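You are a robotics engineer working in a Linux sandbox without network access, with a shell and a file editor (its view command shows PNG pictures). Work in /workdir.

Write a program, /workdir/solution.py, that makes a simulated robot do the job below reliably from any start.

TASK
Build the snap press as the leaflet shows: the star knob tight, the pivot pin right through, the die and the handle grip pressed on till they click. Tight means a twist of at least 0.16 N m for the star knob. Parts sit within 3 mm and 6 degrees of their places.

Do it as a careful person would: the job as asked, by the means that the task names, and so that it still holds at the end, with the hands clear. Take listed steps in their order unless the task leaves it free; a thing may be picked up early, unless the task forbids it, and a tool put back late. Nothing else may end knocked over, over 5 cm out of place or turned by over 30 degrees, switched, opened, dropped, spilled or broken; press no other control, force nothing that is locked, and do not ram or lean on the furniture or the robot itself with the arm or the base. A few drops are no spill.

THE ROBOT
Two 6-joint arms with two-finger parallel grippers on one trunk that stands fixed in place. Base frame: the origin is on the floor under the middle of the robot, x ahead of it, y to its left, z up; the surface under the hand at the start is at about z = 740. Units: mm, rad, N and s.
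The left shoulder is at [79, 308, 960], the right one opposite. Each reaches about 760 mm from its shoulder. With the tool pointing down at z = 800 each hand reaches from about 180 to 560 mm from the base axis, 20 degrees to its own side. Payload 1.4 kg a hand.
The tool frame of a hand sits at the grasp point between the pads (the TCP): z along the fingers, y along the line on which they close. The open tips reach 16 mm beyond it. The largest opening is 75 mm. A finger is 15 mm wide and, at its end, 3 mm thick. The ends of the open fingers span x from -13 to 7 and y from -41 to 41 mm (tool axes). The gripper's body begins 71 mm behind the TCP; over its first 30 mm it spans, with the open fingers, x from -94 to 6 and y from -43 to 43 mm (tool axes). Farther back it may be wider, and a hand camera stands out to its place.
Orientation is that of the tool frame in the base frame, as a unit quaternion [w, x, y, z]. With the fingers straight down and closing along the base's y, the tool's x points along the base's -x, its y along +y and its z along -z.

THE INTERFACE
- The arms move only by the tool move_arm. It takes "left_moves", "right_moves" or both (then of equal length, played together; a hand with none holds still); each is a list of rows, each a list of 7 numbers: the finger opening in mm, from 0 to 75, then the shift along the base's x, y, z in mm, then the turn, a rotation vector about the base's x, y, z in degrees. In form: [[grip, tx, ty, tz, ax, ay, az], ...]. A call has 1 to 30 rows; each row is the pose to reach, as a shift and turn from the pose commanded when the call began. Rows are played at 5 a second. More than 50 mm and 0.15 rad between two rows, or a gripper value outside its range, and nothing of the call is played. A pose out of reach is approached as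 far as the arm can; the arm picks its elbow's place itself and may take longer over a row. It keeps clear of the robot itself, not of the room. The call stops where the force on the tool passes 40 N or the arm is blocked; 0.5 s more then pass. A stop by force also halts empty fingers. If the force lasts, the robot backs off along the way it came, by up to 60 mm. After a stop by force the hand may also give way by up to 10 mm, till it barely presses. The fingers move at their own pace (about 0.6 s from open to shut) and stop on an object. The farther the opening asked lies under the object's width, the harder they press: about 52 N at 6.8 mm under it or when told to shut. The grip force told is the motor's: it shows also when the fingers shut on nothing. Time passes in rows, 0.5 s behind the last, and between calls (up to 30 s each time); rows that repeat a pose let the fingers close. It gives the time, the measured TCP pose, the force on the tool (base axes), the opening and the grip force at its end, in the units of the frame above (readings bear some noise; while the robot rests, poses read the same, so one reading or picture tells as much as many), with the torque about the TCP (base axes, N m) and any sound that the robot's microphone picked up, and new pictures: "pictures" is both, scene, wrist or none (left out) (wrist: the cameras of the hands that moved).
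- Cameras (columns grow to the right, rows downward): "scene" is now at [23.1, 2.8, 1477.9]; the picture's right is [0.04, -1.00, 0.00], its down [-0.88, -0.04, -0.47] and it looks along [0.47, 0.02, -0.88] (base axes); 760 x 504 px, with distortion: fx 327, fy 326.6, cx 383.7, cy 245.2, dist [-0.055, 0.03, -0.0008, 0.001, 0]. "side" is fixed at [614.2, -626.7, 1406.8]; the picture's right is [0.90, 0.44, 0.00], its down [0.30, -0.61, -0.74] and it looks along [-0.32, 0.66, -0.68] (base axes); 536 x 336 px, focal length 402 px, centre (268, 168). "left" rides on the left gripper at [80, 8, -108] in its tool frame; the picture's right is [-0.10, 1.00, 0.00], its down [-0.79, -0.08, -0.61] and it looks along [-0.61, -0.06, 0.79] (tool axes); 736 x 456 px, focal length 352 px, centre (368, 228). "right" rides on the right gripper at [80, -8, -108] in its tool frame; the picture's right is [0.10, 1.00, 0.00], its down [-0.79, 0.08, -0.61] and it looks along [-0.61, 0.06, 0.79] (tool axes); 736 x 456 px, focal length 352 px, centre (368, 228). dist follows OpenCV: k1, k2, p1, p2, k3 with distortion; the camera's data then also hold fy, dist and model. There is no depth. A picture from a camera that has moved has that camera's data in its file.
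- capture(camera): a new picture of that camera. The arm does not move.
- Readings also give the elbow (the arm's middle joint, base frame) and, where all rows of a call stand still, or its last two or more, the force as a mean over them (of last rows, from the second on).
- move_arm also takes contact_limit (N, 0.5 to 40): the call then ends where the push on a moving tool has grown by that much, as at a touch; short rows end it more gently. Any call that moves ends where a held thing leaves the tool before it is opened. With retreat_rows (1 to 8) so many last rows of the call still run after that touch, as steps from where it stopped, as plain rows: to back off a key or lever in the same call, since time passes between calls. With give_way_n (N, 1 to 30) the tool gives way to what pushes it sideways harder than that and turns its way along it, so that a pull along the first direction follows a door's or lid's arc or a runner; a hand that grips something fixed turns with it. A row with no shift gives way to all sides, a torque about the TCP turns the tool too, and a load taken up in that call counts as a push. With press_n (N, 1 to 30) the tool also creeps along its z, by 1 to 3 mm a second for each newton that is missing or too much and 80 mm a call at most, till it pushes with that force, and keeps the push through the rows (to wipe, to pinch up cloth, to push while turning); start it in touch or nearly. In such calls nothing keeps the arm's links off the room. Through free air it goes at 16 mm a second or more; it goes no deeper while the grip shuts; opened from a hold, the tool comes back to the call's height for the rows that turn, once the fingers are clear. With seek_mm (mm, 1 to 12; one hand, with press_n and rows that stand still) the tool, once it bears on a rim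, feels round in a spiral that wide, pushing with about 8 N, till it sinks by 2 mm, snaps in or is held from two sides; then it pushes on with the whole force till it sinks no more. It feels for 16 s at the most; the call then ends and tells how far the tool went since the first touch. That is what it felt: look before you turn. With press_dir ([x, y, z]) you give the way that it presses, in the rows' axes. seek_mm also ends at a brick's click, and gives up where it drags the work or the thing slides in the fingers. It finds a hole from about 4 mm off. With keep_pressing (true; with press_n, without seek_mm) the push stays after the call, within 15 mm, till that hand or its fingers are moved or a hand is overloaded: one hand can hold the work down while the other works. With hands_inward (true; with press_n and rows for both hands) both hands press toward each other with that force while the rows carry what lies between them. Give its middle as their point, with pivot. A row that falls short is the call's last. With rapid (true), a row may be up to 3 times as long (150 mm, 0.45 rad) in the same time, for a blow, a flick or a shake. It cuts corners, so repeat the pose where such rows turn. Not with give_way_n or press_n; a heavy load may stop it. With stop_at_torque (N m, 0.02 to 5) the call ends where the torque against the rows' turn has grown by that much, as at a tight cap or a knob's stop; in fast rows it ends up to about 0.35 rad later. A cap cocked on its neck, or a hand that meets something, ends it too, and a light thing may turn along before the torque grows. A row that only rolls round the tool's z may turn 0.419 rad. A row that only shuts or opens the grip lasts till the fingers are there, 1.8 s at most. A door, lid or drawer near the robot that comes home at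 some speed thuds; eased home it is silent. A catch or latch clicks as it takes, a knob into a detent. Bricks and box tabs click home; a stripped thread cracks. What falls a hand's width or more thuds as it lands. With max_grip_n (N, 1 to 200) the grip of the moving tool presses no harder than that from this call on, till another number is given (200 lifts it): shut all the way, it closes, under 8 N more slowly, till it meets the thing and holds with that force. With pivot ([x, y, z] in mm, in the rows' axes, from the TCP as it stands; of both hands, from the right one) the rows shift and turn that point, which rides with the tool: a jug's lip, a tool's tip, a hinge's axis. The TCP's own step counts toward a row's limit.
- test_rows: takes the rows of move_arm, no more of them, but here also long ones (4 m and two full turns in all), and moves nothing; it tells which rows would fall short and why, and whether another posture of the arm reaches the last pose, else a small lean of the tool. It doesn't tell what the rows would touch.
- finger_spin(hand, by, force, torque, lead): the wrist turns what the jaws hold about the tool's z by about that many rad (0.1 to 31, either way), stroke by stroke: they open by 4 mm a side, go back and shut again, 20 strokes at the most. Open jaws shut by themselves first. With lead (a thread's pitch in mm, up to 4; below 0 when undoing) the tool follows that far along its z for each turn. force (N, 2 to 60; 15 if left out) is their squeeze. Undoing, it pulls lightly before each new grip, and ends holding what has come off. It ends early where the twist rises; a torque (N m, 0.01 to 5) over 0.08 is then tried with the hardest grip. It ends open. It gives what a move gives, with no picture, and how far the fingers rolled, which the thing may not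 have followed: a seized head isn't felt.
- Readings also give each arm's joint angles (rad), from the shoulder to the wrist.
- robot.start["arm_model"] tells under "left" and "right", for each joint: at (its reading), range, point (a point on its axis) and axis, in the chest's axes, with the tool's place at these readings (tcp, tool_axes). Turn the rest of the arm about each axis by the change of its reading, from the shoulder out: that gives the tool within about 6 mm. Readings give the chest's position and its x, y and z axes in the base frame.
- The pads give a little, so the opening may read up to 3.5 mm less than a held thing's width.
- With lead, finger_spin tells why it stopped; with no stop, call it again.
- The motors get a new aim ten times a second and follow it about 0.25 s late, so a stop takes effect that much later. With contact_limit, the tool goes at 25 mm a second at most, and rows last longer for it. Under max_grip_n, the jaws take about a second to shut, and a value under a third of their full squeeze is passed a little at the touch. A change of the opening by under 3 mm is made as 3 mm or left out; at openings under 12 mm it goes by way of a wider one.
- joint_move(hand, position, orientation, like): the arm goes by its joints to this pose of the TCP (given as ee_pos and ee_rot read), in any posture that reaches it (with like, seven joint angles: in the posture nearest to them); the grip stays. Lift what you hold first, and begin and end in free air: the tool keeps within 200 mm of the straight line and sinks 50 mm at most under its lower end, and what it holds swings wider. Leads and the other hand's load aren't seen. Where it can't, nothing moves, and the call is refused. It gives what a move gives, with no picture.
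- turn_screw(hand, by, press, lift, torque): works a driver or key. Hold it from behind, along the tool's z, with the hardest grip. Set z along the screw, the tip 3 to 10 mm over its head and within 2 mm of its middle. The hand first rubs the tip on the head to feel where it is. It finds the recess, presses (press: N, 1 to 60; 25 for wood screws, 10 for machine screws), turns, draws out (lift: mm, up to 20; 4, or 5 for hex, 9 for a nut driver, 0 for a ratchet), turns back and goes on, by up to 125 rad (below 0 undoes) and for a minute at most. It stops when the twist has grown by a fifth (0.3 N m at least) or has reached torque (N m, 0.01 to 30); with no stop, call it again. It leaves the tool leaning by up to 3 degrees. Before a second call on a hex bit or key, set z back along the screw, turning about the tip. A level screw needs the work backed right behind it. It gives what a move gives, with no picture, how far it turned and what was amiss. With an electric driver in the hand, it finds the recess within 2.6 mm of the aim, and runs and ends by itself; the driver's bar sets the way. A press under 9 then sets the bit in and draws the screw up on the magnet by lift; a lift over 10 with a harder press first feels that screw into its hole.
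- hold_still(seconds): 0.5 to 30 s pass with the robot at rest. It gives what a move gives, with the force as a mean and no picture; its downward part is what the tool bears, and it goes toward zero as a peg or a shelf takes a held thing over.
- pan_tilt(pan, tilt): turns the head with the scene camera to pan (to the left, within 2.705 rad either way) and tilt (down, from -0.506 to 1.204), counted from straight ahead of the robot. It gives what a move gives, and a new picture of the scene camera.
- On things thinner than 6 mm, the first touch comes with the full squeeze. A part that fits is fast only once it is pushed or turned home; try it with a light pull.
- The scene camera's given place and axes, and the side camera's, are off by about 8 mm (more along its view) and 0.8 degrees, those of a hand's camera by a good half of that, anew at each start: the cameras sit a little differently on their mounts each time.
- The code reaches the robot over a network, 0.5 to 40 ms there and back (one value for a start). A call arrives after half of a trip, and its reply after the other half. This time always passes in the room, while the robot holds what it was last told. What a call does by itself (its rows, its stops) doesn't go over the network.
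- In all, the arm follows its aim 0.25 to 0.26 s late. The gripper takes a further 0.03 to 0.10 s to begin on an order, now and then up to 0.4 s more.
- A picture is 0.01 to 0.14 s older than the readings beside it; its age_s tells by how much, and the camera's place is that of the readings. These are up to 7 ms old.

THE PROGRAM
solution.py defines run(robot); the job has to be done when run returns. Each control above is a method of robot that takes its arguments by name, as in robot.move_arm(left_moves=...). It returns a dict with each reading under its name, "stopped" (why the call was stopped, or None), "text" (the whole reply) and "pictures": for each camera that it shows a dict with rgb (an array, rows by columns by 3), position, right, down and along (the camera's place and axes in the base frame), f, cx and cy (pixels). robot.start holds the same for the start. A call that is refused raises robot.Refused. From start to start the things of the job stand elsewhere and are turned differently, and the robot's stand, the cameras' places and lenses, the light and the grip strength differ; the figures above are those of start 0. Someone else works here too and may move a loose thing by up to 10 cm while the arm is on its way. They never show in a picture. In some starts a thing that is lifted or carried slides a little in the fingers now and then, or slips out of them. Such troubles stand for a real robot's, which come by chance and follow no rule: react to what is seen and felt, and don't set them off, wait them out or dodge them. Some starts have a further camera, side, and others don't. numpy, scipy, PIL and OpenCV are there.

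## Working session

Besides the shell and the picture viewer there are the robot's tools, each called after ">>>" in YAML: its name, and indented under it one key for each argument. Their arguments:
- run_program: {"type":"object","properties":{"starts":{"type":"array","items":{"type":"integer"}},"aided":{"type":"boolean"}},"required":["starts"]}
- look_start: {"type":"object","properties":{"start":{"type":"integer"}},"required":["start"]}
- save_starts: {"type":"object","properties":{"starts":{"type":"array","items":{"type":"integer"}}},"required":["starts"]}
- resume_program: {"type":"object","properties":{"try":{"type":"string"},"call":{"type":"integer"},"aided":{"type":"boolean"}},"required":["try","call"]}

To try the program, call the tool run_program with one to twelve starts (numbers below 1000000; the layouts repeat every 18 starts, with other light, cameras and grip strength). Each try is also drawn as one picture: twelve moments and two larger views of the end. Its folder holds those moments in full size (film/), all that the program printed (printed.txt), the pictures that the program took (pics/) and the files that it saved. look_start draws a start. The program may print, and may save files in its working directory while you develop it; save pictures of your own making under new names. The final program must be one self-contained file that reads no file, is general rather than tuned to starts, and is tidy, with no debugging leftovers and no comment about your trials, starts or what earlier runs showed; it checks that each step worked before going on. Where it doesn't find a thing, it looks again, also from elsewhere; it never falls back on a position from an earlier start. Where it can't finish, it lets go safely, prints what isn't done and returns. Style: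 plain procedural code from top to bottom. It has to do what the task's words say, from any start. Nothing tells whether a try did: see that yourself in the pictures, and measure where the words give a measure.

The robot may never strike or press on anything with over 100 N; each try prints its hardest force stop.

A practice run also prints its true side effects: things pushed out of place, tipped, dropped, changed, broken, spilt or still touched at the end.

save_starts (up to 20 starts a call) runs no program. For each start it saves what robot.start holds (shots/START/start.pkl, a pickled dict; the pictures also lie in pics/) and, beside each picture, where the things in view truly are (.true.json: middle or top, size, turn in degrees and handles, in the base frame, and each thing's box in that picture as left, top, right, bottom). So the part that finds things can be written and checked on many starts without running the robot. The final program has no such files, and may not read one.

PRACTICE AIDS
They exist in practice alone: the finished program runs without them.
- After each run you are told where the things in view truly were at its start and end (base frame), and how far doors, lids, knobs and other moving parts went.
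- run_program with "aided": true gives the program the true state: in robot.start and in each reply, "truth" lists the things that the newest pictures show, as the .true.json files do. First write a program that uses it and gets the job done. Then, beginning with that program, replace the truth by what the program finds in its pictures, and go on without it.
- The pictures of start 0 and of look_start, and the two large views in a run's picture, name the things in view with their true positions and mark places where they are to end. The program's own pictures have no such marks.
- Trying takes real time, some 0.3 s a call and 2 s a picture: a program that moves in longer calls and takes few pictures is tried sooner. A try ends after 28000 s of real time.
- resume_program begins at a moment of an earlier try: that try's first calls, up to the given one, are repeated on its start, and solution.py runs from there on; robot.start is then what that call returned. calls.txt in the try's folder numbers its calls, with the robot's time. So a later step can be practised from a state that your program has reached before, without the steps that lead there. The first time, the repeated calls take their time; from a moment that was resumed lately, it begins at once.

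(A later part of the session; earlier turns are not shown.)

```bash
cd /workdir && cat src/k_hold.py src/k_room.py src/m_knob.py src/x_job.py src/z_run.py
```

```text
# ------------------------------------------------------------------ picking up and putting down

SQUEEZE = {'spring': 15}


def hold_doubt(held, mm=1.5, degrees=2.5):
    """A covariance for a held part's pose: it can slide and turn between the pads, but hardly across them."""
    carry = adjoint(inv(held['grasp']))
    return carry @ spread((mm, .3, mm), (.7, degrees / (3 if held['name'] == 'spring' else 1), .7)) @ carry.T


def find_slid(held, tool, pictures):
    """Fits a held part wherever it may have slid or turned between the pads."""
    model, offsets, guesses = MODELS[held['name']], square(5, 1)[:, [0, 2, 1]] @ tool[:3, :3].T, []
    for x, z, a in zip(*grid([-10, 0, 10], [-10, 0, 10, 20], np.arange(-30, 31, 6))):
        T = tool @ shift(x, 0, z) @ ry(a) @ held['grasp']
        score = match(model, T, pictures, offsets)
        guesses.append((score.max() * (1 - abs(a) / 200), pose(None, offsets[score.argmax()]) @ T))
    guesses.sort(key=lambda guess: -guess[0])
    doubt = hold_doubt(held, 10, 10) + spread(.5, .3)
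    return max([fit(model, T, doubt, pictures, prior=tool @ held['grasp']) for _, T in guesses[:12]], key=merit)


def check_hold(arm):
    """Looks at the held part and notes if it has slid in the fingers. Gives the view."""
    held, view = arm['held'], take_view(arm)
    name, expected = held['name'], arm['T'] @ held['grasp']
    pictures = [world_shot(view, name, slack=RIGID)]
    found = max([fit(MODELS[name], T, hold_doubt(held), pictures, prior=expected) for T in (expected, state['things'][name])], key=merit)
    if found['score'] < (.8 if found['count'] > 60 else .5) * held['score']:
        slid = find_slid(held, arm['T'], pictures)
        note('slid?', found['score'], slid['score'], six(gap(arm['T'], slid['T'] @ inv(held['grasp']))))  #DBG
        if merit(slid) > 1.25 * merit(found):
            found = slid
            held['T'] = held['grasp'] = held['seen'] = inv(arm['T']) @ slid['T']
    before, held['seen'] = held['seen'], inv(arm['T']) @ found['T']
    moved = gap(inv(before), inv(held['seen']))
    if norm(moved[:3]) > 3.5 and found['score'] > .4:
        held['T'] = held['grasp'] = held['seen']
    held['score'] = max(found['score'], .45)
    place_arm(arm)
    note('hold', name, keep('hold', [view]), 'w', arm['width'], 'score', found['score'], found['count'], six(gap(arm['T'], found['T'] @ inv(held['grasp']))), 'F', arm['force'])  #DBG
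    return view


def pick(arm, name, G, width, T):
    """Takes a part with the tool at pose T, after a last look at it, and lifts it."""
    park(partner_of(arm))
    ready_fingers(arm, width + WIDER, max_grip_n=SQUEEZE.get(name, 200))
    move_to(arm, joints_for(arm, T @ shift(0, 0, -45))[0])
    view, P = learn_from(take_view(arm)), state['things'][name]
    mm = .7 if name == 'spring' else 2
    found = fit(MODELS[name], P, upright_doubt(name, P, (mm, mm, .5), (1, 1, 3)), [world_shot(view, name)])
    note('last look', name, keep('look', [view]), found['score'], found['count'], middle_of(name, found['T']) - middle_of(name, P))  #DBG
    try:
        if found['score'] < .27:
            raise Setback('the %s is not where it was' % name)
        state['things'][name], T = found['T'], found['T'] @ inv(P) @ T
        for back, within in ((22, 2), (5, 2), (0, 1)):
            approach(arm, T @ shift(0, 0, -back), within)
        set_opening(arm, 0)
        note('at grasp', six(gap(T, arm['T'])), arm['force'], arm['width'])  #DBG
        if not width - 5 < arm['width'] < width + 5:
            raise Setback('the fingers missed the ' + name)
    except Setback:
        if found['score'] > .4:
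            distrust(name, G)
        set_opening(arm, width + WIDER)
        glide(arm, T @ shift(0, 0, -55))
        lose(name)
        raise
    grasp = inv(G @ step(gap(T, arm['T']) * [1, 0, 1, 0, 1, 0]))
    arm.update(held=dict(name=name, T=grasp, grasp=grasp, seen=grasp, width=width, score=.55),
               load=np.r_[apply(grasp, LOADS[name][:3]), LOADS[name][3]])
    place_arm(arm)
    glide(arm, way_out(name)[1] @ inv(grasp))
    check_hold(arm)


def let_go(arm):
    """Opens the fingers and draws them back."""
    arm['load'] = NO_LOAD
    glide(arm, arm['T'])
    width, arm['held'] = arm['held']['width'], None
    set_opening(arm, width + WIDER)
    glide(arm, arm['T'] @ shift(0, 0, -45))


def best_turn(arm, way):
    """The pose at the start of a way, turned so that the arm reaches it best with the part as it is held."""
    held = arm['held']
    score, tools = ease(arm, held['name'], way, inv(held['T'])[None], np.array([held['width']]))
    return tools[0] @ held['T'], score[0]


def put_down(arm, place):
    """Sets the held part down: at a place if that can be done, else where the fingers least stand in the way."""
    name, lift = arm['held']['name'], 0
    place, score = (None, 0) if place is None else best_turn(arm, way_up(place))
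    for lift in () if score else (0, 5, 12, 25):
        options = [best_turn(arm, way_up(shift(0, 0, lift) @ T)) for T in spare_places(name, 150)]
        place, score = max(options, key=lambda option: option[1])
        if score:
            break
    if not score:
        raise Setback('there is no place to put the %s down' % name)
    note('put down', name, place[:3, 3], score, lift)  #DBG
    park(partner_of(arm))
    move_to(arm, joints_for(arm, way_up(place)[1] @ inv(arm['held']['T']))[0])
    learn_from(check_hold(arm))
    T, ground = place @ inv(arm['held']['seen']), pose(None, place[:3, 3])
    for height in (60, 46):
        approach(arm, shift(0, 0, height) @ T, 1.5)
    if feed(arm, ground, inv(ground) @ T, 33, 7, -12 - lift, 1.5) > 10:
        glide(arm, shift(0, 0, 60) @ T)
        raise Setback('something is in the way of the ' + name)
    note('down', six(gap(place, state['things'][name])), arm['force'])  #DBG
    place = shift(0, 0, -lift) @ place
    let_go(arm)
    state['things'][name] = place
    found = fit_resting(name, place, [world_shot(take_view(arm), name)])
    note('lies', found['worth'], six(gap(place, found['T'])))  #DBG
    state['things'][name] = found['T']
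    if found['worth'] < .3:
        lose(name)


# ------------------------------------------------------------------ parts that no hand can take

def within_reach(name, way):
    """How easily a part can be taken along a way, from 0 to 1."""
    G, widths, sure = grasps_of(name)
    return max(np.max(ease(arm, name, way, G, widths, graze=3)[0] * sure) for arm in state['arms'].values())


def plan_nudge(name, way):
    """An arm, and its tool's pose just behind a part, for pushing that along a way with closed fingers; or None."""
    T, n, options = state['things'][name], 6000, []
    centre, skin, ahead = apply(T, LOADS[name][:3]), apply(T, MODELS[name]['skin']), unit(way)
    for arm in state['arms'].values():
        tips = centre - ahead * (np.max((centre - skin) @ ahead) + rng.uniform(5, 25, (n, 1))) + rng.normal(0, 4, (n, 3))
        tips[:, 2] = skin[:, 2].min() + rng.uniform(5, 13, n)
        tools = facing(bearing(arm, centre) + rng.uniform(-60, 60, n), rng.uniform(0, 60, n)) @ rz(rng.uniform(-110, 110, n))
        tools[:, :3, 3] = tips - 14 * tools[:, :3, 2]
        q, room = joints_for(arm, np.array([tools, tools @ shift(0, 0, -40), pose(None, way) @ tools]))
        balls, radii = balls_at(arm, q[0], 0)
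        away = distance_to([(MODELS[name], T)], balls, radii)
        touch = balls[np.arange(n), away.argmin(1)] - centre
        fit_for_it = (np.abs(away.min(1) - 4.5) < 1.5) & (np.abs(np.cross(touch, ahead)[:, 2]) < 3)
        for k in np.nonzero(fit_for_it & (room.min(0) > .04) & (np.ptp(q, axis=0).max(1) < 1.8))[0]:
            if min(*clearance(arm, q[:, k], surroundings(name), 0, alone=True), *clearance(arm, q[1, k], surroundings(), 0, alone=True)) > 3:
                options.append((touch[k, 2] / 40 + tools[k, 2, 2], arm, tools[k]))
    return min(options, key=lambda option: option[0])[1:] if options else None


def nudge(name):
    """Pushes a part to where it can be taken, but no farther from the board."""
    T, skin = state['things'][name], apply(state['things'][name], MODELS[name]['skin'])
    ways = [length * rz(angle)[:3, 0] for angle, length in zip(*grid(np.arange(0, 360, 30), [35, 60]))]
    ways = [way for way in ways if off_board(middle_of(name, T) + way) < off_board(middle_of(name, T)) + 1
            and distance_to(surroundings(name), np.linspace(skin, skin + way, 8) + UP).min() > -1.5]
    gains = [max(within_reach(name, way_up(pose(None, way - 5 * unit(way)) @ T)) - .1, 0) / norm(way) ** .3 for way in ways]
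    for k in np.argsort(gains)[::-1]:
        plan = gains[k] and plan_nudge(name, ways[k])
        if plan:
            break
    else:
        raise Setback('no hand gets at the ' + name)
    arm, start = plan
    note('nudge', name, arm['hand'], ways[k], gains[k], start[:3, 2], start[:3, 3] - middle_of(name, T))  #DBG
    park(partner_of(arm))
    ready_fingers(arm, 0, max_grip_n=200)
    move_to(arm, joints_for(arm, start @ shift(0, 0, -40))[0])
    learn_from(take_view(arm))
    approach(arm, start @ shift(0, 0, -15), 2)
    try:
        for share in np.linspace(0, 1, 7):
            approach(arm, pose(None, share * ways[k]) @ start, 1.5)
    finally:
        state['things'][name] = pose(None, arm['T'][:3, 3] - start[:3, 3]) @ T
        glide(arm, shift(0, 0, 45) @ arm['T'])
        lose(name)


def make_room(name):
    """Makes a part easier to get at, by taking away a neighbour that is in the way or by nudging it."""
    things, here = state['things'], middle_of(name, state['things'][name])
    for other in [other for other in PARTS if other != name and other in things]:
        if norm(middle_of(other, things[other]) - here) < 200 and norm(miss_of(other)[:3]) > 20:
            T = things.pop(other)
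            freed = within_reach(name, way_out(name)) > .05
            things[other] = T
            if freed and within_reach(other, way_out(other)):
                arm, G, width, T, place = plan_carry(other, away_from=here)
                pick(arm, other, G, width, T)
                put_down(arm, place)
                return
    nudge(name)


# ------------------------------------------------------------------ screwing the knob down

PITCH, THREAD = 1.25, 7.5
TWIST = .5


def plan_strokes():
    """The arm, the grasp and the azimuths with which the knob on its stud is turned best."""
    seat, world, options = seat_of('knob'), surroundings('knob'), []
    for arm in state['arms'].values():
        azimuths = bearing(arm, seat[:3, 3]) + np.arange(150, -151, -5)
        for lean in range(10, 56, 5):
            G = shift(0, 0, 16) @ facing(0, lean) @ shift(3, 0, -3)
            q, room = joints_for(arm, np.array([seat @ shift(0, 0, z) @ rz(azimuths) @ G for z in (0, THREAD)]))
            room = np.minimum(room.min(0), clearance(arm, q[0], world, 48, alone=True) / 15)
            for count in range(9, 26, 2):
                least = np.lib.stride_tricks.sliding_window_view(room, count).min(1)
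                score = min(least.max(), .2) * count ** .5 * (1 - lean / 150)
                options.append((score, arm, G, azimuths[least.argmax():][:count]))
    return max(options, key=lambda option: option[0])[1:]


def tighten():
    """Runs the knob down with a light grip, which slips at the stop, and then tightens it with a firm one."""
    seat, (arm, G, azimuths) = seat_of('knob'), plan_strokes()
    note('strokes', arm['hand'], azimuths[[0, -1]], angle_between(-UP, G[:3, 2]))  #DBG
    height, free, firm, twist = min(miss_of('knob')[2], THREAD), [], False, 0

    def at(azimuth):
        return seat @ shift(0, 0, max(height, 0)) @ rz(azimuth) @ G
    park(partner_of(arm))
    ready_fingers(arm, 46)
    move_to(arm, joints_for(arm, at(azimuths[0]) @ shift(0, 0, -45))[0])
    learn_from(take_view(arm))
    glide(arm, at(azimuths[0]))
    while twist < TWIST and height > -THREAD:
        set_opening(arm, 0, max_grip_n=200 if firm else 10)
        if arm['width'] < 25:
            break
        azimuth = azimuths[0] if firm else azimuths[-1]
        if not firm:
            bear(arm, [at(a) for a in azimuths], -2 * UP * (len(free) < 4), seat[:3, 3])
        while azimuth > azimuths[-1] and twist < TWIST:
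            azimuth -= 1 if twist > .1 else 2.5
            follow(arm, [at(azimuth)] * 2)
            twist = arm['moment'][2] - np.median(free or .08)
            note('  firm', azimuth, twist, six(gap(at(azimuth) @ inv(G), arm['T'] @ inv(G))))  #DBG
        note('  stroke', height, arm['moment'][2], arm['width'], six(gap(at(azimuth) @ inv(G), arm['T'] @ inv(G))))  #DBG
        if len(free) < 8 and height > 3:
            free.append(arm['moment'][2])
        height -= PITCH * (azimuths[0] - azimuth) / 360
        firm = arm['moment'][2] > np.median(free or .08) + .1 or height < -1.5
        glide(arm, arm['T'])
        set_opening(arm, 46)
        if twist < TWIST:
            follow(arm, [at(a) for a in azimuths[::-1]])
    set_opening(arm, 46, max_grip_n=200)
    glide(arm, arm['T'] @ shift(0, 0, -45))
    state['things']['knob'] = seat @ shift(0, 0, max(height, 0))
    if twist < TWIST:
        raise Setback('the knob does not get tight')


# ------------------------------------------------------------------ the job

def take_stock():
    """Finds the press, calibrates the arms on it, and finds the parts."""
    things, fixtures = state['things'], state['fixtures']
    fixtures['unseen'] = block(200, 2000, -2000, 2000, 0, 140), np.eye(4)
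    for arm in state['arms'].values():
        park(arm)
    scene = find_press()
    fixtures['unseen'] = block(-300, 2000, -2000, 2000, 0, 125), np.eye(4)
    for side, (beyond, height) in zip((1, 1, -1, -1), [(520, 30), (700, 320)] * 2):
        fixtures[side * beyond] = block(-300, 2000, *sorted((side * beyond, side * 2000)), 0, height), np.eye(4)
    leaflet = find_leaflet([scene])
    if leaflet is None:
        fixtures['leaflet'] = block(190, 2000, -2000, 2000, 0, 280), np.eye(4)
    else:
        things['leaflet'] = leaflet
    views = [scene] + survey()
    del fixtures['unseen']
    found = {}
    for name in PARTS:
        found[name] = search(name, views)
        note('found', name, found[name]['worth'], middle_of(name, found[name]['T']))  #DBG
        if found[name]['worth'] > .45:
            things[name] = found[name]['T']
    note(keep('survey', views))  #DBG
    for name in sorted(set(PARTS) - set(things), key=lambda name: -found[name]['worth']):
        if found[name]['worth'] > .25:
            state['last_seen'][name] = found[name]['T']
        attempt(find_again, name)


def follow_press():
    """Looks with the scene camera whether the press has been shifted on its board; if so, it is followed with its parts."""
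    things, (pan, tilt, camera) = state['things'], state['gaze']
    on_it = ['base'] + [name for name in SEATS if {name, SEATS[name]['on']} <= set(things) and is_in(name, 4)]
    view = dict(scene_view(pan, tilt), camera=camera)
    picture = anchored(world_shot(view, 'board', *on_it), MODELS['board'], things['board'])
    model, old, offsets = MODELS['base'], things['base'], square(110, 2.5)
    turned = old @ rz(np.arange(-30, 31, 3))
    scores = np.array([match(model, T, [picture], offsets) for T in turned])
    k, j = np.unravel_index(scores.argmax(), scores.shape)
    there, here = [fit(model, T, upright_doubt('base', T, (3, 3, .3), (.1, .1, 3)), [picture])
                   for T in (pose(None, offsets[j]) @ turned[k], old)]
    found = there if there['score'] > 1.2 * here['score'] else here
    moved = norm(apply(found['T'], model['V']) - apply(old, model['V'])).max()
    note('base', keep('base', [view]), moved, there['score'], here['score'], six(gap(old, found['T'])))  #DBG
    if moved > 4 and found['score'] > .3:
        new = pose(None, found['T'][:3, 3] * [1, 1, 0]) @ spin(2, math.atan2(found['T'][1, 0], found['T'][0, 0]))
        things.update({name: new @ inv(old) @ things[name] for name in on_it})
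        MODELS['press'] = build(*base_items(new), *board_items())


def holder():
    return next((arm for arm in state['arms'].values() if arm['held']), None)


def fetch(name):
    """Gets a part into a hand in such a way that it can go into its seat; it may be put down on the way."""
    may_clear = True
    for turn in range(9):
        arm, place = holder(), None
        if not arm:
            if name not in state['things']:
                find_again(name)
            if may_clear and within_reach(name, way_out(name)) < .05:
                may_clear = attempt(make_room, name) and turn < 3
                continue
            arm, G, width, T, place = plan_carry(name)
            pick(arm, name, G, width, T)
        if place is None and arm['held']['name'] == name and best_turn(arm, way_in(name))[1]:
            return arm
        put_down(arm, place)
    raise Setback('the %s could not be taken the right way round' % name)


def inspect(name, afresh=True):
    """Measures a part in its seat with both cameras; unless afresh, first from where they are."""
    left, right = state['arms'].values()
    for move in (afresh, True, True):
        if move:
            watch(left, name, state['things'][name], eye_of(left))
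            watch(right, name, state['things'][name], eye_of(left))
        found = measure(name, [take_view(left), take_view(right)])
        if found['score'] > .25 and found['count'] > 25:
            state['things'][name] = found['T']
            return
    lose(name)
    raise Setback('the %s is not in its seat' % name)


def finish(name):
    """Presses or screws home a part that has been put into its seat, and checks it."""
    if name == 'knob':
        tighten()
        inspect(name)
    if name == 'pin' and miss_of(name)[2] > 1.5 or name == 'die' and not state['clicked']:
        push_home(name, 29 if name == 'die' else 2.9)
        inspect(name)
    if miss_of(name)[2] > 2.8 and not (name in CLICKING and state['clicked']):
        raise Setback('the %s is not home' % name)


def seems_in(name):
    return not holder() and name in state['things'] and is_in(name, 3 if name in CLICKING and state['clicked'] else 1)


def fit_part(name):
    """Puts a part into its place, from wherever it is."""
    if name not in state['things'] and not holder():
        find_again(name)
    if seems_in(name):
        inspect(name)
    if not seems_in(name):
        arm = fetch(name)
        state['clicked'] = False
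        insert(arm)
        if name == 'grip':
            attempt(centre_grip, arm)
        let_go(arm)
        inspect(name, afresh=False)
        if not seems_in(name):
            inspect(name)
        if not seems_in(name):
            raise Setback('the %s has not stayed in its seat' % name)
    finish(name)
    note('DONE', name, keep('done'), six(miss_of(name)), state['clicked'])  #DBG


def empty_hands():
    for _ in range(4):
        if holder():
            attempt(put_down, holder(), None)


def build_press(to_do):
    """Fits the parts in their order, and strikes each off the list when it is in.

    After every second setback the part is laid down, and the part that may be barring its way is checked again.
    """
    barred_by = {'ram': 'spring', 'pin': 'lever'}
    setbacks = dict.fromkeys(to_do, 0)
    while to_do and max(setbacks.values()) < 9:
        name = to_do[0]
        if attempt(fit_part, name):
            to_do.pop(0)
            continue
        setbacks[name] += 1
        if all([attempt(park, arm) for arm in state['arms'].values()]):
            follow_press()
        if setbacks[name] % 2 == 0:
            if seems_in(name) and name != 'knob':
                attempt(fetch, name)
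            empty_hands()
            if name in barred_by and not seems_in(name):
                to_do.insert(0, barred_by[name])


def run(robot):
    robot = Counting(robot)  #DBG
    set_up(robot)
    to_do = list(SEATS) + ['pin']      # the pin is checked once more after the grip has been pressed on
    if attempt(take_stock):
        build_press(to_do)
    empty_hands()
    for arm in state['arms'].values():
        attempt(park, arm)
    print('Not done: ' + ', '.join(dict.fromkeys(to_do)) if to_do else 'The press is built.')
```

```bash
cd /workdir && cat src/l_insert.py; cat t47.py; cat t42.py; cat dev.py
```

```text
# ------------------------------------------------------------------ putting parts into their seats

LATERAL = [0, 1, 3, 4, 5]
CLICKING = ('die', 'grip')
SPRINGINESS = .4      # the push in N for each mm that the tool is ordered beyond what it touches
SPIRAL = np.array([[r * math.cos(a), r * math.sin(a)] for r, a in zip(np.sqrt(np.arange(20)), np.sqrt(np.arange(20)) * 4)])
RECEIVERS = {'base': [], 'head': [('head', (.5, .5, 1.5))], 'lever': [('head', (.5, .5, 1.5)), ('lever', (2, 1, 2.5))]}
FINGERTIPS = np.array(grid([-5.5, 5], [-2.3, 2.3], [14.5])).T


def viewpoints(arm, point, near, far, n=5000):
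    """Joint angles and camera poses, at random, from which a hand's camera shows a point."""
    turned = facing(bearing(arm, point) + rng.uniform(-90, 90, n), rng.uniform(-10, 90, n), rng.uniform(-40, 40, n))
    T = viewing_poses(arm, point, turned @ rz(rng.uniform(-90, 90, n)), rng.uniform(near, far, n), rng.uniform(-.7, .7, n))
    q, room = joints_for(arm, T)
    q, T = q[room > .12], T[room > .12]
    free = clearance(arm, q, surroundings(), 12) > 16
    return q[free], T[free] @ arm['mount']


def watch(arm, name, T, eye=None, others=(), landmark=None):
    """Brings a hand's camera to where it shows a part at pose T and what takes it (or a landmark), from another side than an eye.

    It keeps out of the way of the other arm at the joint angles listed in others.
    """
    other, point, landmark = partner_of(arm), T[:3, 3] if others else middle_of(name, T), landmark or SEATS[name]['on']
    q, cameras = viewpoints(arm, point, 140, 340)
    for beside in others:
        free = clearance(arm, q, [], 12, beside=beside) > 12
        q, cameras = q[free], cameras[free]

    def across(eyes):
        sight = apply(inv(T), eyes) - apply(inv(T), point)
        both, sideways = [np.einsum('...i,...j', v, v) for v in (unit(sight), unit(np.cross(sight, UP)))]
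        return (.7 * sideways * PARTS[name]['round'] + .3 * (np.eye(3) - both)) / norm(sight)[..., None, None] ** 2
    blur = np.linalg.inv(across(cameras[:, :3, 3]) + (5e-6 * np.eye(3) if eye is None else across(eye)) + 1e-8 * np.eye(3))
    sharp = 1 / (blur[:, 0, 0] + blur[:, 1, 1] + .2 * blur[:, 2, 2])
    world, view = [(MODELS[thing], P) for thing, P in state['things'].items() if thing != name], take_view(arm)
    world.append((fingers(round(other['width'])), T @ inv(other['held']['T']) if other['held'] else other['T']))

    def shown(k, thing, P):
        own = fingers(12), cameras[k] @ inv(arm['mount'])
        picture = shot(view, cameras[k], RIGID, [item for item in world if item[1] is not P] + [own])
        return len(outline(view, MODELS[thing], picture['look'] @ P, picture['others'])['X'])

    def worth(k):
        anchor = shown(k, landmark, state['things'][landmark])
        return shown(k, name, T) * norm(cameras[k, :3, 3] - point) * sharp[k] ** .5 * ramp(anchor, -20, 120)
    ready_fingers(arm, 12)
    for k in sorted(np.argsort(-sharp)[:60], key=worth)[:-7:-1]:
        try:
            move_to(arm, q[k])
            note('watch', cameras[k, :3, 3] - point, 'own', eye is not None and eye - point, len(q))  #DBG
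            return
        except Setback:
            continue
    raise Setback('the %s camera finds no place to watch from' % arm['hand'])


def anchored(picture, model, T):
    """A picture whose camera's pose has been corrected on a thing that stands at pose T, and how well that thing shows in it."""
    carry = adjoint(inv(picture['look'] @ T))
    found = fit(model, T, carry @ picture['slack'] @ carry.T + spread(1, .3), [dict(picture, slack=RIGID)], WIDE[1:])
    note('   anchor', picture['view'].get('hand'), found['score'], found['count'], six(gap(T, found['T'])))  #DBG
    picture = dict(picture, support=found['each'][0]['support'])
    if found['score'] < .3 or found['count'] < 40:
        return picture
    look = picture['look'] @ found['T'] @ inv(T)
    carry = adjoint(look @ T)
    return dict(picture, look=look, slack=carry @ (found['doubt'] * 2 + spread(.15, .05)) @ carry.T)


def weakest(found):
    """The least share of a fit's outline that any one picture bears out."""
    return min([each['support'].mean() for each in found['each'] if len(each['support']) > 14], default=0)


def measure(name, views, arm=None):
    """Fits a part near its seat in pictures that are first tied to the base, and then to what takes the part.

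    If an arm holds the part, the first view is that arm's.
    """
    things = state['things']
    pictures = [world_shot(view, 'base', slack=camera_doubt(view) * 2 + spread(1, .2)) for view in views]
    pictures = [anchored(picture, MODELS['base'], things['base']) for picture in pictures]
    support = np.concatenate([picture['support'] for picture in pictures])
    if len(support) > 90 and support.mean() < .12:
        raise Setback('the press is not where it was')

    def showing(thing):
        return [dict(world_shot(p['view'], thing, camera=inv(p['look'])), slack=p['slack']) for p in pictures]
    for thing, degrees in RECEIVERS['head' if name == 'grip' and state['clicked'] else SEATS[name]['on']]:
        seat, shown = seat_of(thing), showing(thing)
        starts = [(things[thing], NEAR[1:]), (seat, WIDE[1:])] + [(seat @ rz(yaw * degrees[2]), NEAR[1:]) for yaw in (-1, 0, 1)]
        found = max([fit(MODELS[thing], start, spread(.5, degrees), shown, rounds, seat) for start, rounds in starts], key=merit)
        note('   receiver', thing, found['score'], found['count'], six(gap(seat_of(thing), found['T'])))  #DBG
        if found['score'] > .35 and found['count'] > 50:
            things[thing] = found['T']
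            pictures = [anchored(picture, MODELS[thing], things[thing]) for picture in showing(thing)]
    T, tool = things[name], arm and inv(arm['mount'] @ pictures[0]['look'])
    if arm:
        prior, carry = tool @ arm['held']['grasp'], adjoint(inv(pictures[0]['look'] @ T))
        doubt, starts = hold_doubt(arm['held']) + carry @ pictures[0]['slack'] @ carry.T, [(T, NEAR), (prior, NEAR)]
    else:
        prior, doubt = T, upright_doubt(name, T, *((1, 1) if name == 'spring' else (2.5, 2.5)))
        starts = [(T, NEAR), (T, WIDE[1:]), (seat_for(name, T), NEAR)]
    found = max([fit(MODELS[name], start, doubt, showing(name), rounds, prior) for start, rounds in starts], key=merit)
    if arm and weakest(found) < .33:
        slid = find_slid(arm['held'], tool, showing(name))
        note('slid2?', found['score'], weakest(found), slid['score'], weakest(slid), six(gap(tool, slid['T'] @ inv(arm['held']['grasp']))))  #DBG
        if merit(slid) > 1.2 * merit(found):
            found = slid
            arm['held']['grasp'] = arm['held']['seen'] = inv(tool) @ slid['T']
    note('measure', name, keep('measure', views, T, found['T']), found['score'], [len(e['support']) for e in found['each']], np.array([e['support'].mean() for e in found['each'] if len(e['support'])]), 'by', six(gap(T, found['T'])), 'seat', six(gap(seat_of(name), found['T'] @ inv(seat_for(name, found['T'])) @ seat_of(name))), 'sd', np.sqrt(np.diag(found['doubt'])[:3]))  #DBG
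    return found


def eye_of(arm):
    return apply(arm['T'], arm['mount'][:3, 3])


def locate_held(arm, way=None):
    """Finds with both cameras where the held part is, and tells whether they show it.

    Given the arm's joint angles along its way, the other hand looks from two sides and keeps off that way.
    """
    name, other = arm['held']['name'], partner_of(arm)
    views = [check_hold(arm), take_view(other)]
    if way:
        watch(other, name, state['things'][name], eye_of(other), way)
        views.append(take_view(other))
    found = measure(name, views, arm)
    if found['score'] < .25 or weakest(found) < .14:
        return False
    arm['held']['T'] = inv(arm['T']) @ found['T']
    place_arm(arm)
    return True


def line_up(arm, name, height):
    """Holds a part in line with its seat, at some height over it."""
    for _ in range(4):
        approach(arm, seat_for(name, state['things'][name]) @ shift(0, 0, height) @ inv(arm['held']['T']), 1.2)
        before = state['things'][name]
        if not locate_held(arm):
            raise Setback('the cameras do not show the %s in the hand' % name)
        change = gap(before, state['things'][name])
        if norm(change[:3]) < 1.5 and norm(change[3:]) < 2 * DEG:
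            return


def feed(arm, seat, grasp, touch, inside, goal, most, steer=(), counter=lambda force: None):
    """Feeds a part down its seat's axis, with the tool at pose grasp in the part's frame.

    Above the height touch it learns how far the tool trails its order; any more lag than that is a push.
    Above the height inside the part is kept in line, and felt round in a spiral (over a slot, to and fro) if it stalls;
    below, only the axes to steer are. The feed ends at the height goal, at a click or at the most force. Gives the height then.
    """
    def miss():
        return gap(seat, arm['T'] @ inv(grasp))
    order, clicked = gap(seat, commanded(arm) @ inv(grasp)), state['clicked']
    spiral = list(np.diff(SPIRAL, axis=0) * ((1.5, 0) if 1 in steer and 0 not in steer else 1))
    start = miss()[2]
    trails = start - order[2] + 4
    for _ in range(90):
        height = miss()[2]
        if touch < height < start - 2.5:
            trails = min(height - order[2], (trails + height - order[2]) / 2 + 1)
        push = (height - order[2] - trails - 2) * SPRINGINESS
        note('   feed', six(miss()), 'trails', trails, 'f', push, 'F', arm['force'] @ seat[:3, :3], 'w', arm['width'], len(spiral))  #DBG
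        if state['clicked'] > clicked or height < goal or (push > most if height < inside else not spiral):
            break
        if height > inside and push > min(most, 2):
            order[:2] += spiral.pop(0)
        else:
            axes = list(steer if height < inside else LATERAL) if push < 0 else []
            order[axes] -= .6 * miss()[axes]
            order[2] -= 2.5 if height > inside or most < 3 and height < 6 else 5
        aim = order.copy()
        aim[2] = max(order[2], height - trails - 4)
        force = (aim[2] - order[2]) * SPRINGINESS
        if bear(arm, [seat @ step(aim) @ grasp], -force * seat[:3, 2], apply(seat, UP * height), other_aim=counter(force))['stopped']:
            break
    for _ in range(2):
        order[2] = max(order[2], miss()[2] - trails + 1.5)
        bear(arm, [seat @ step(order) @ grasp], np.zeros(3), seat[:3, 3], other_aim=counter(0))
    note('   eased', six(miss()), arm['force'] @ seat[:3, :3])  #DBG
    return miss()[2]


def hook_over(arm, seat, grasp):
    """Sets the spring down askew, draws its low side against the boss and rights it, so that it slips over."""
    def askew(side, share=1.):
        return rz(side) @ shift(2.2 * share, 0, 0) @ ry(11 * share) @ rz(-side) @ grasp
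    sides = np.arange(0, 360, 30)
    q, room = joints_for(arm, seat @ shift(0, 0, 2) @ askew(sides))
    side = sides[np.minimum(clearance(arm, q, surroundings('spring'), arm['width']), 50 * room).argmax()]
    approach(arm, seat @ shift(0, 0, 18) @ askew(side), 1.2)
    feed(arm, seat, askew(side), 8, 8, -4, 1.2, LATERAL)
    inward = -(seat @ rz(side))[:3, 0]
    for shares, force in (([1, 1], -2 * UP), ([1, 1, 1, .8, .6, .4, .2, 0, 0], 2.5 * (inward - UP)), ([0, 0], -2.5 * UP)):
        bear(arm, [seat @ askew(side, share) for share in shares], force, seat[:3, 3])
        note('   hook', side, six(gap(seat, arm['T'] @ inv(grasp))), arm['force'])  #DBG
    glide(arm, arm['T'])


def is_in(name, slack=0.):
    """Whether a part sits as deep and as straight as it has to when the fingers let go of it."""
    miss = miss_of(name)
    aside = norm(miss[:2]) < SEATS[name]['aside'] + slack and (name != 'lever' or abs(miss[1]) < 1.3 + slack * .4)
    return aside and miss[2] < SEATS[name]['within'] + slack and norm(miss[3:]) < (6 + 3 * slack) * DEG


def insert(arm):
    """Carries the held part to its seat and feeds it in; draws it out again if it does not get there."""
    name, held = arm['held']['name'], arm['held']
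    entry, short, push = (SEATS[name][key] for key in ('entry', 'short', 'push'))
    inside, goal = entry - 4.5, short if name in ('ram', 'lever', 'pin') else -5
    seat = best_turn(arm, way_in(name))[0] @ shift(0, 0, -short)
    tools = [seat @ shift(0, 0, height) @ inv(held['T']) for height in (short, entry + 5, entry + 30)]
    move_to(arm, joints_for(arm, tools[2])[0])
    check_hold(arm)
    way = list(joints_for(arm, np.array([T @ shift(0, 0, -back) for T in tools for back in (0, 45)]))[0])
    watch(partner_of(arm), name, tools[1] @ held['T'], apply(tools[1], arm['mount'][:3, 3]), way)
    try:
        line_up(arm, name, entry + 22)
        for _ in range(4):
            height = entry + 10 if miss_of(name)[2] > inside - 12 else miss_of(name)[2] + 14
            line_up(arm, name, height)
            locate_held(arm, way)
            seat, touch = seat_for(name, state['things'][name]), entry + 1 if height > entry else height - 9
            if name == 'spring':
                hook_over(arm, seat, inv(held['T']))
            else:
                feed(arm, seat, inv(held['T']), touch, inside, goal, push, (1, 3) * (name == 'lever'))
            locate_held(arm)
            if is_in(name):
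                for _ in range(2):
                    if name == 'grip' and not state['clicked']:
                        press_grip(arm)
                return
        raise Setback('the %s does not go in' % name)
    except Setback:
        if arm['held'] and state['clicked'] and name in CLICKING:
            return
        if arm['held']:
            glide(arm, tools[2])
        raise


def fingertip_grasp(face, *without, arms=None):
    """An arm, and its tool's pose in the frame of a face, for pushing along the face's -z with closed fingertips."""
    n, options = 3000, []
    tips = rz(rng.uniform(0, 360, n)) @ ry(rng.uniform(0, 50, n)) @ rz(rng.uniform(0, 360, n)) @ DOWN @ shift(0, 0, -14)
    corners = placed(tips, FINGERTIPS)
    tips[:, :3, 3] -= corners[np.arange(n), corners[..., 2].argmin(1)] * [.7, .7, 1]
    for arm in arms or state['arms'].values():
        q, room = joints_for(arm, np.array([face @ shift(0, 0, z) @ tips for z in (0, 35)]))
        k = np.nonzero(room.min(0) > .1)[0][:600]
        if len(k):
            gaps = clearance(arm, q[:, k].reshape(-1, 6), surroundings(*without), 0, alone=not arms).reshape(2, -1).min(0)
            score = (gaps > 3) * ramp(gaps, -5, 10) * ramp(room.min(0)[k], -.1, .4) * tips[k, 2, 2] ** 2
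            options.append((score.max(), arm, tips[k[score.argmax()]]))
    score, arm, tip = max(options, key=lambda option: option[0], default=(0, None, None))
    if not score:
        raise Setback('no hand reaches there to push')
    note('fingertip', arm['hand'], score, angle_between(-UP, tip[:3, 2]))  #DBG
    return arm, tip


def bring_fingertips(arm, face, tip, gap_):
    """Takes the closed fingertips to just before a face."""
    ready_fingers(arm, 0, max_grip_n=200)
    move_to(arm, joints_for(arm, face @ shift(0, 0, 25) @ tip)[0])
    learn_from(take_view(arm))
    approach(arm, face @ shift(0, 0, gap_) @ tip, 1.2)


def push_home(name, most):
    """Pushes a part along its axis with closed fingertips on its end, with up to a force."""
    face, out = seat_of(name) @ shift(0, 0, MODELS[name]['V'][:, 2].max()), max(miss_of(name)[2], 0)
    arm, tip = fingertip_grasp(face, name)
    park(partner_of(arm))
    bring_fingertips(arm, face @ shift(0, 0, out), tip, 9)
    height = feed(arm, face, tip, out + 2, out + 2, -25 if most > 5 else -2.5, most)
    state['things'][name] = seat_for(name, state['things'][name]) @ shift(0, 0, np.clip(height, 0, out))
    glide(arm, face @ shift(0, 0, out + 25) @ tip)


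def press_grip(arm):
    """Pushes the held grip on till it clicks, while the other hand holds the press against it."""
    back = state['things']['head'] @ shift(0, 48, 73) @ rx(90)
    other, tip = fingertip_grasp(back, 'head', 'lever', arms=[partner_of(arm)])
    bring_fingertips(other, back, tip, 3)
    resting, grasp, height = commanded(other), inv(arm['held']['T']), miss_of('grip')[2]

    def counter(force):
        return pushing(other, back @ shift(0, 0, -3 * (force > 0)) @ inv(back) @ resting, -force * back[:3, 2], back[:3, 3])
    seat = state['things']['grip'] @ shift(0, 0, -height)
    approach(arm, seat @ shift(0, 0, height + 15) @ grasp, 2)
    feed(arm, seat, grasp, height + 4, 50, -30, 29, counter=counter)
    glide(other, back @ shift(0, 0, 25) @ tip)
    state['things']['lever'] = seat_of('lever')


def centre_grip(arm):
    """Swings the lever, which has some play on its pin, till the held grip stands over the middle of the base."""
    things, pivot = state['things'], seat_of('lever')[:3, 3]
    watch(partner_of(arm), 'grip', things['grip'], eye_of(arm), [arm['q']], 'base')
    for _ in range(3):
        if not locate_held(arm):
            return
        aside = apply(inv(things['base']), middle_of('grip', things['grip']))[0]
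        note('centre', aside)  #DBG
        if abs(aside) < 1:
            return
        settle(arm, about(pivot, spin(2, aside / norm(middle_of('grip', things['grip']) - pivot))) @ arm['T'], .7)
from dev import *
np.set_printoptions(precision=1,suppress=True,linewidth=200)
for run,k in [('046_start114',79),('046_start136',86),('046_start136',90)]:
    v=load_k(run,k)[0][0]; arm=state['arms'][v['hand']]
    G=inv(state['things']['lever'])@arm['T']@shift(0,0,45)
    print(G[:3].round(2))
    col=apply(inv(G),apply(LENGTHWISE,lathe([(9,70.6),(9,75.6)])))
    print(col[np.abs(col[:,1])>7.5][:,[0,2]].T)
from dev import *
import dev,sys,time,io,contextlib
np.set_printoptions(precision=2,suppress=True,linewidth=200)
for d in sorted(glob.glob('runs/039*')+glob.glob('runs/042*')+glob.glob('runs/045*')+glob.glob('runs/033*')+glob.glob('runs/032*')):
    run=d[5:]; st=int(run.split('start')[1])
    ks=glob.glob(d+'/k*_survey.pkl')
    if not ks: continue
    views=load_k(run,ks[0].split('/k')[-1][:3])[0]; tr=truth(st); out=[]
    for name in SQUAT:
        old=state['things'].pop(name,None); t=time.time()
        with contextlib.redirect_stdout(io.StringIO()): f=search(name,views)
        if old is not None: state['things'][name]=old
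        out.append('%s %.2f d%.1f tilt %.0f/%.0f chg %s'%(name,f['worth'],norm((middle_of(name,f['T'])-tr[name][0])[:2]),angle_between(UP,f['T'][:3,2]),tr[name][1], '-' if old is None else '%.1f %.0f'%(norm(middle_of(name,old)-middle_of(name,f['T'])),angle_between(old[:3,2],f['T'][:3,2]))))
    print(run,st%18,' | '.join(out),flush=True)
import glob
for f in sorted(glob.glob('/workdir/src/[a-y]_*.py')): exec(compile(open(f).read(),f,'exec'))
from mont import mont,lab
def note(*a): print(*[round(float(x),2) if isinstance(x,(float,np.floating)) else x for x in a])
def fat(v):
    v=dict(v); v['rgb']=cv2.imdecode(v.pop('png'),1); v.setdefault('partner',(75,shift(0,0,3000))); v.setdefault('arms',[v['other']] if 'other' in v else []); return v
def load(path):
    s,views=pickle.load(open(path,'rb'))[:2]; state.clear(); state.update(s); refresh(); return [fat(v) for v in views]
def draw(view,items,k=2,box=None,occ=(),pad=20,spacing=3,flip=None):
    """items: (model, T in camera frame)"""
    im=cv2.resize(view['rgb'][:,:,::-1],None,fx=k,fy=k,interpolation=cv2.INTER_CUBIC); allp=[]
    for i,(m,T) in enumerate(items):
        o=outline(view,m,T,[x for j,x in enumerate(items) if j!=i]+list(occ),spacing)
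        for p,inn in zip(o['uv'],o['faint']):
            cv2.circle(im,tuple(np.round(((p+.5)*k-.5)*8).astype(int)),6,(0,255,255) if inn else (255,0,255),-1,cv2.LINE_AA,3)
        if i==0 or box=='all': allp.append(o['uv'])
    if box in('auto','all'):
        P=np.vstack(allp)
        if len(P)==0: return im[:50,:50]
        a=np.maximum(P.min(0)-pad,0)*k; b=(P.max(0)+pad)*k; im=im[int(a[1]):int(b[1]),int(a[0]):int(b[0])]
    elif box: im=im[int(box[1]*k):int(box[3]*k),int(box[0]*k):int(box[2]*k)]
    if flip if flip is not None else 'hand' in view: im=im[::-1,::-1]
    return np.ascontiguousarray(im)
def sized(im,w,h):
    k=min(h/im.shape[0],w/im.shape[1]); return cv2.resize(im,None,fx=k,fy=k,interpolation=cv2.INTER_AREA if k<1 else cv2.INTER_CUBIC)

import json
LONG={'head':'press head','spring':'return spring','ram':'press ram','lever':'press lever','pin':'pivot pin','die':'lower die','knob':'star knob','grip':'handle grip'}
def truth(start):
    T={}
    for f in glob.glob(f'/workdir/shots/{start%18}/pics/*.true.json'):
        for t in json.load(open(f))['things']: T[t['name']]=t
    o=np.array(T['snap press work board']['centre'])+[50,0,0]; o[2]=749
    return {k:(np.array(T[n]['centre'])-o,T[n]['tilt'],T[n]['yaw']) for k,n in LONG.items()}

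def refresh():
    fix_state()
    state['fixtures']={'table':(block(-2000,2000,-2000,2000,-60,TABLE_Z),np.eye(4)),'board':(block(*BOARD,TABLE_Z,0),np.eye(4))}
def load_state(r):
    state.clear(); state.update(pickle.load(open(f'/workdir/states/{r}.pkl','rb'))); refresh()
def load_k(run,k):
    f=glob.glob(f'/workdir/runs/{run}*/k{int(k):03d}_*.pkl')[0]; data=pickle.load(open(f,'rb')); state.clear(); state.update(data[0]); fix_state(); state.setdefault('clicked',False)
    return [[fat(v) for v in d] if isinstance(d,list) and d and isinstance(d[0],dict) and 'png' in d[0] else d for d in data[1:]]
```

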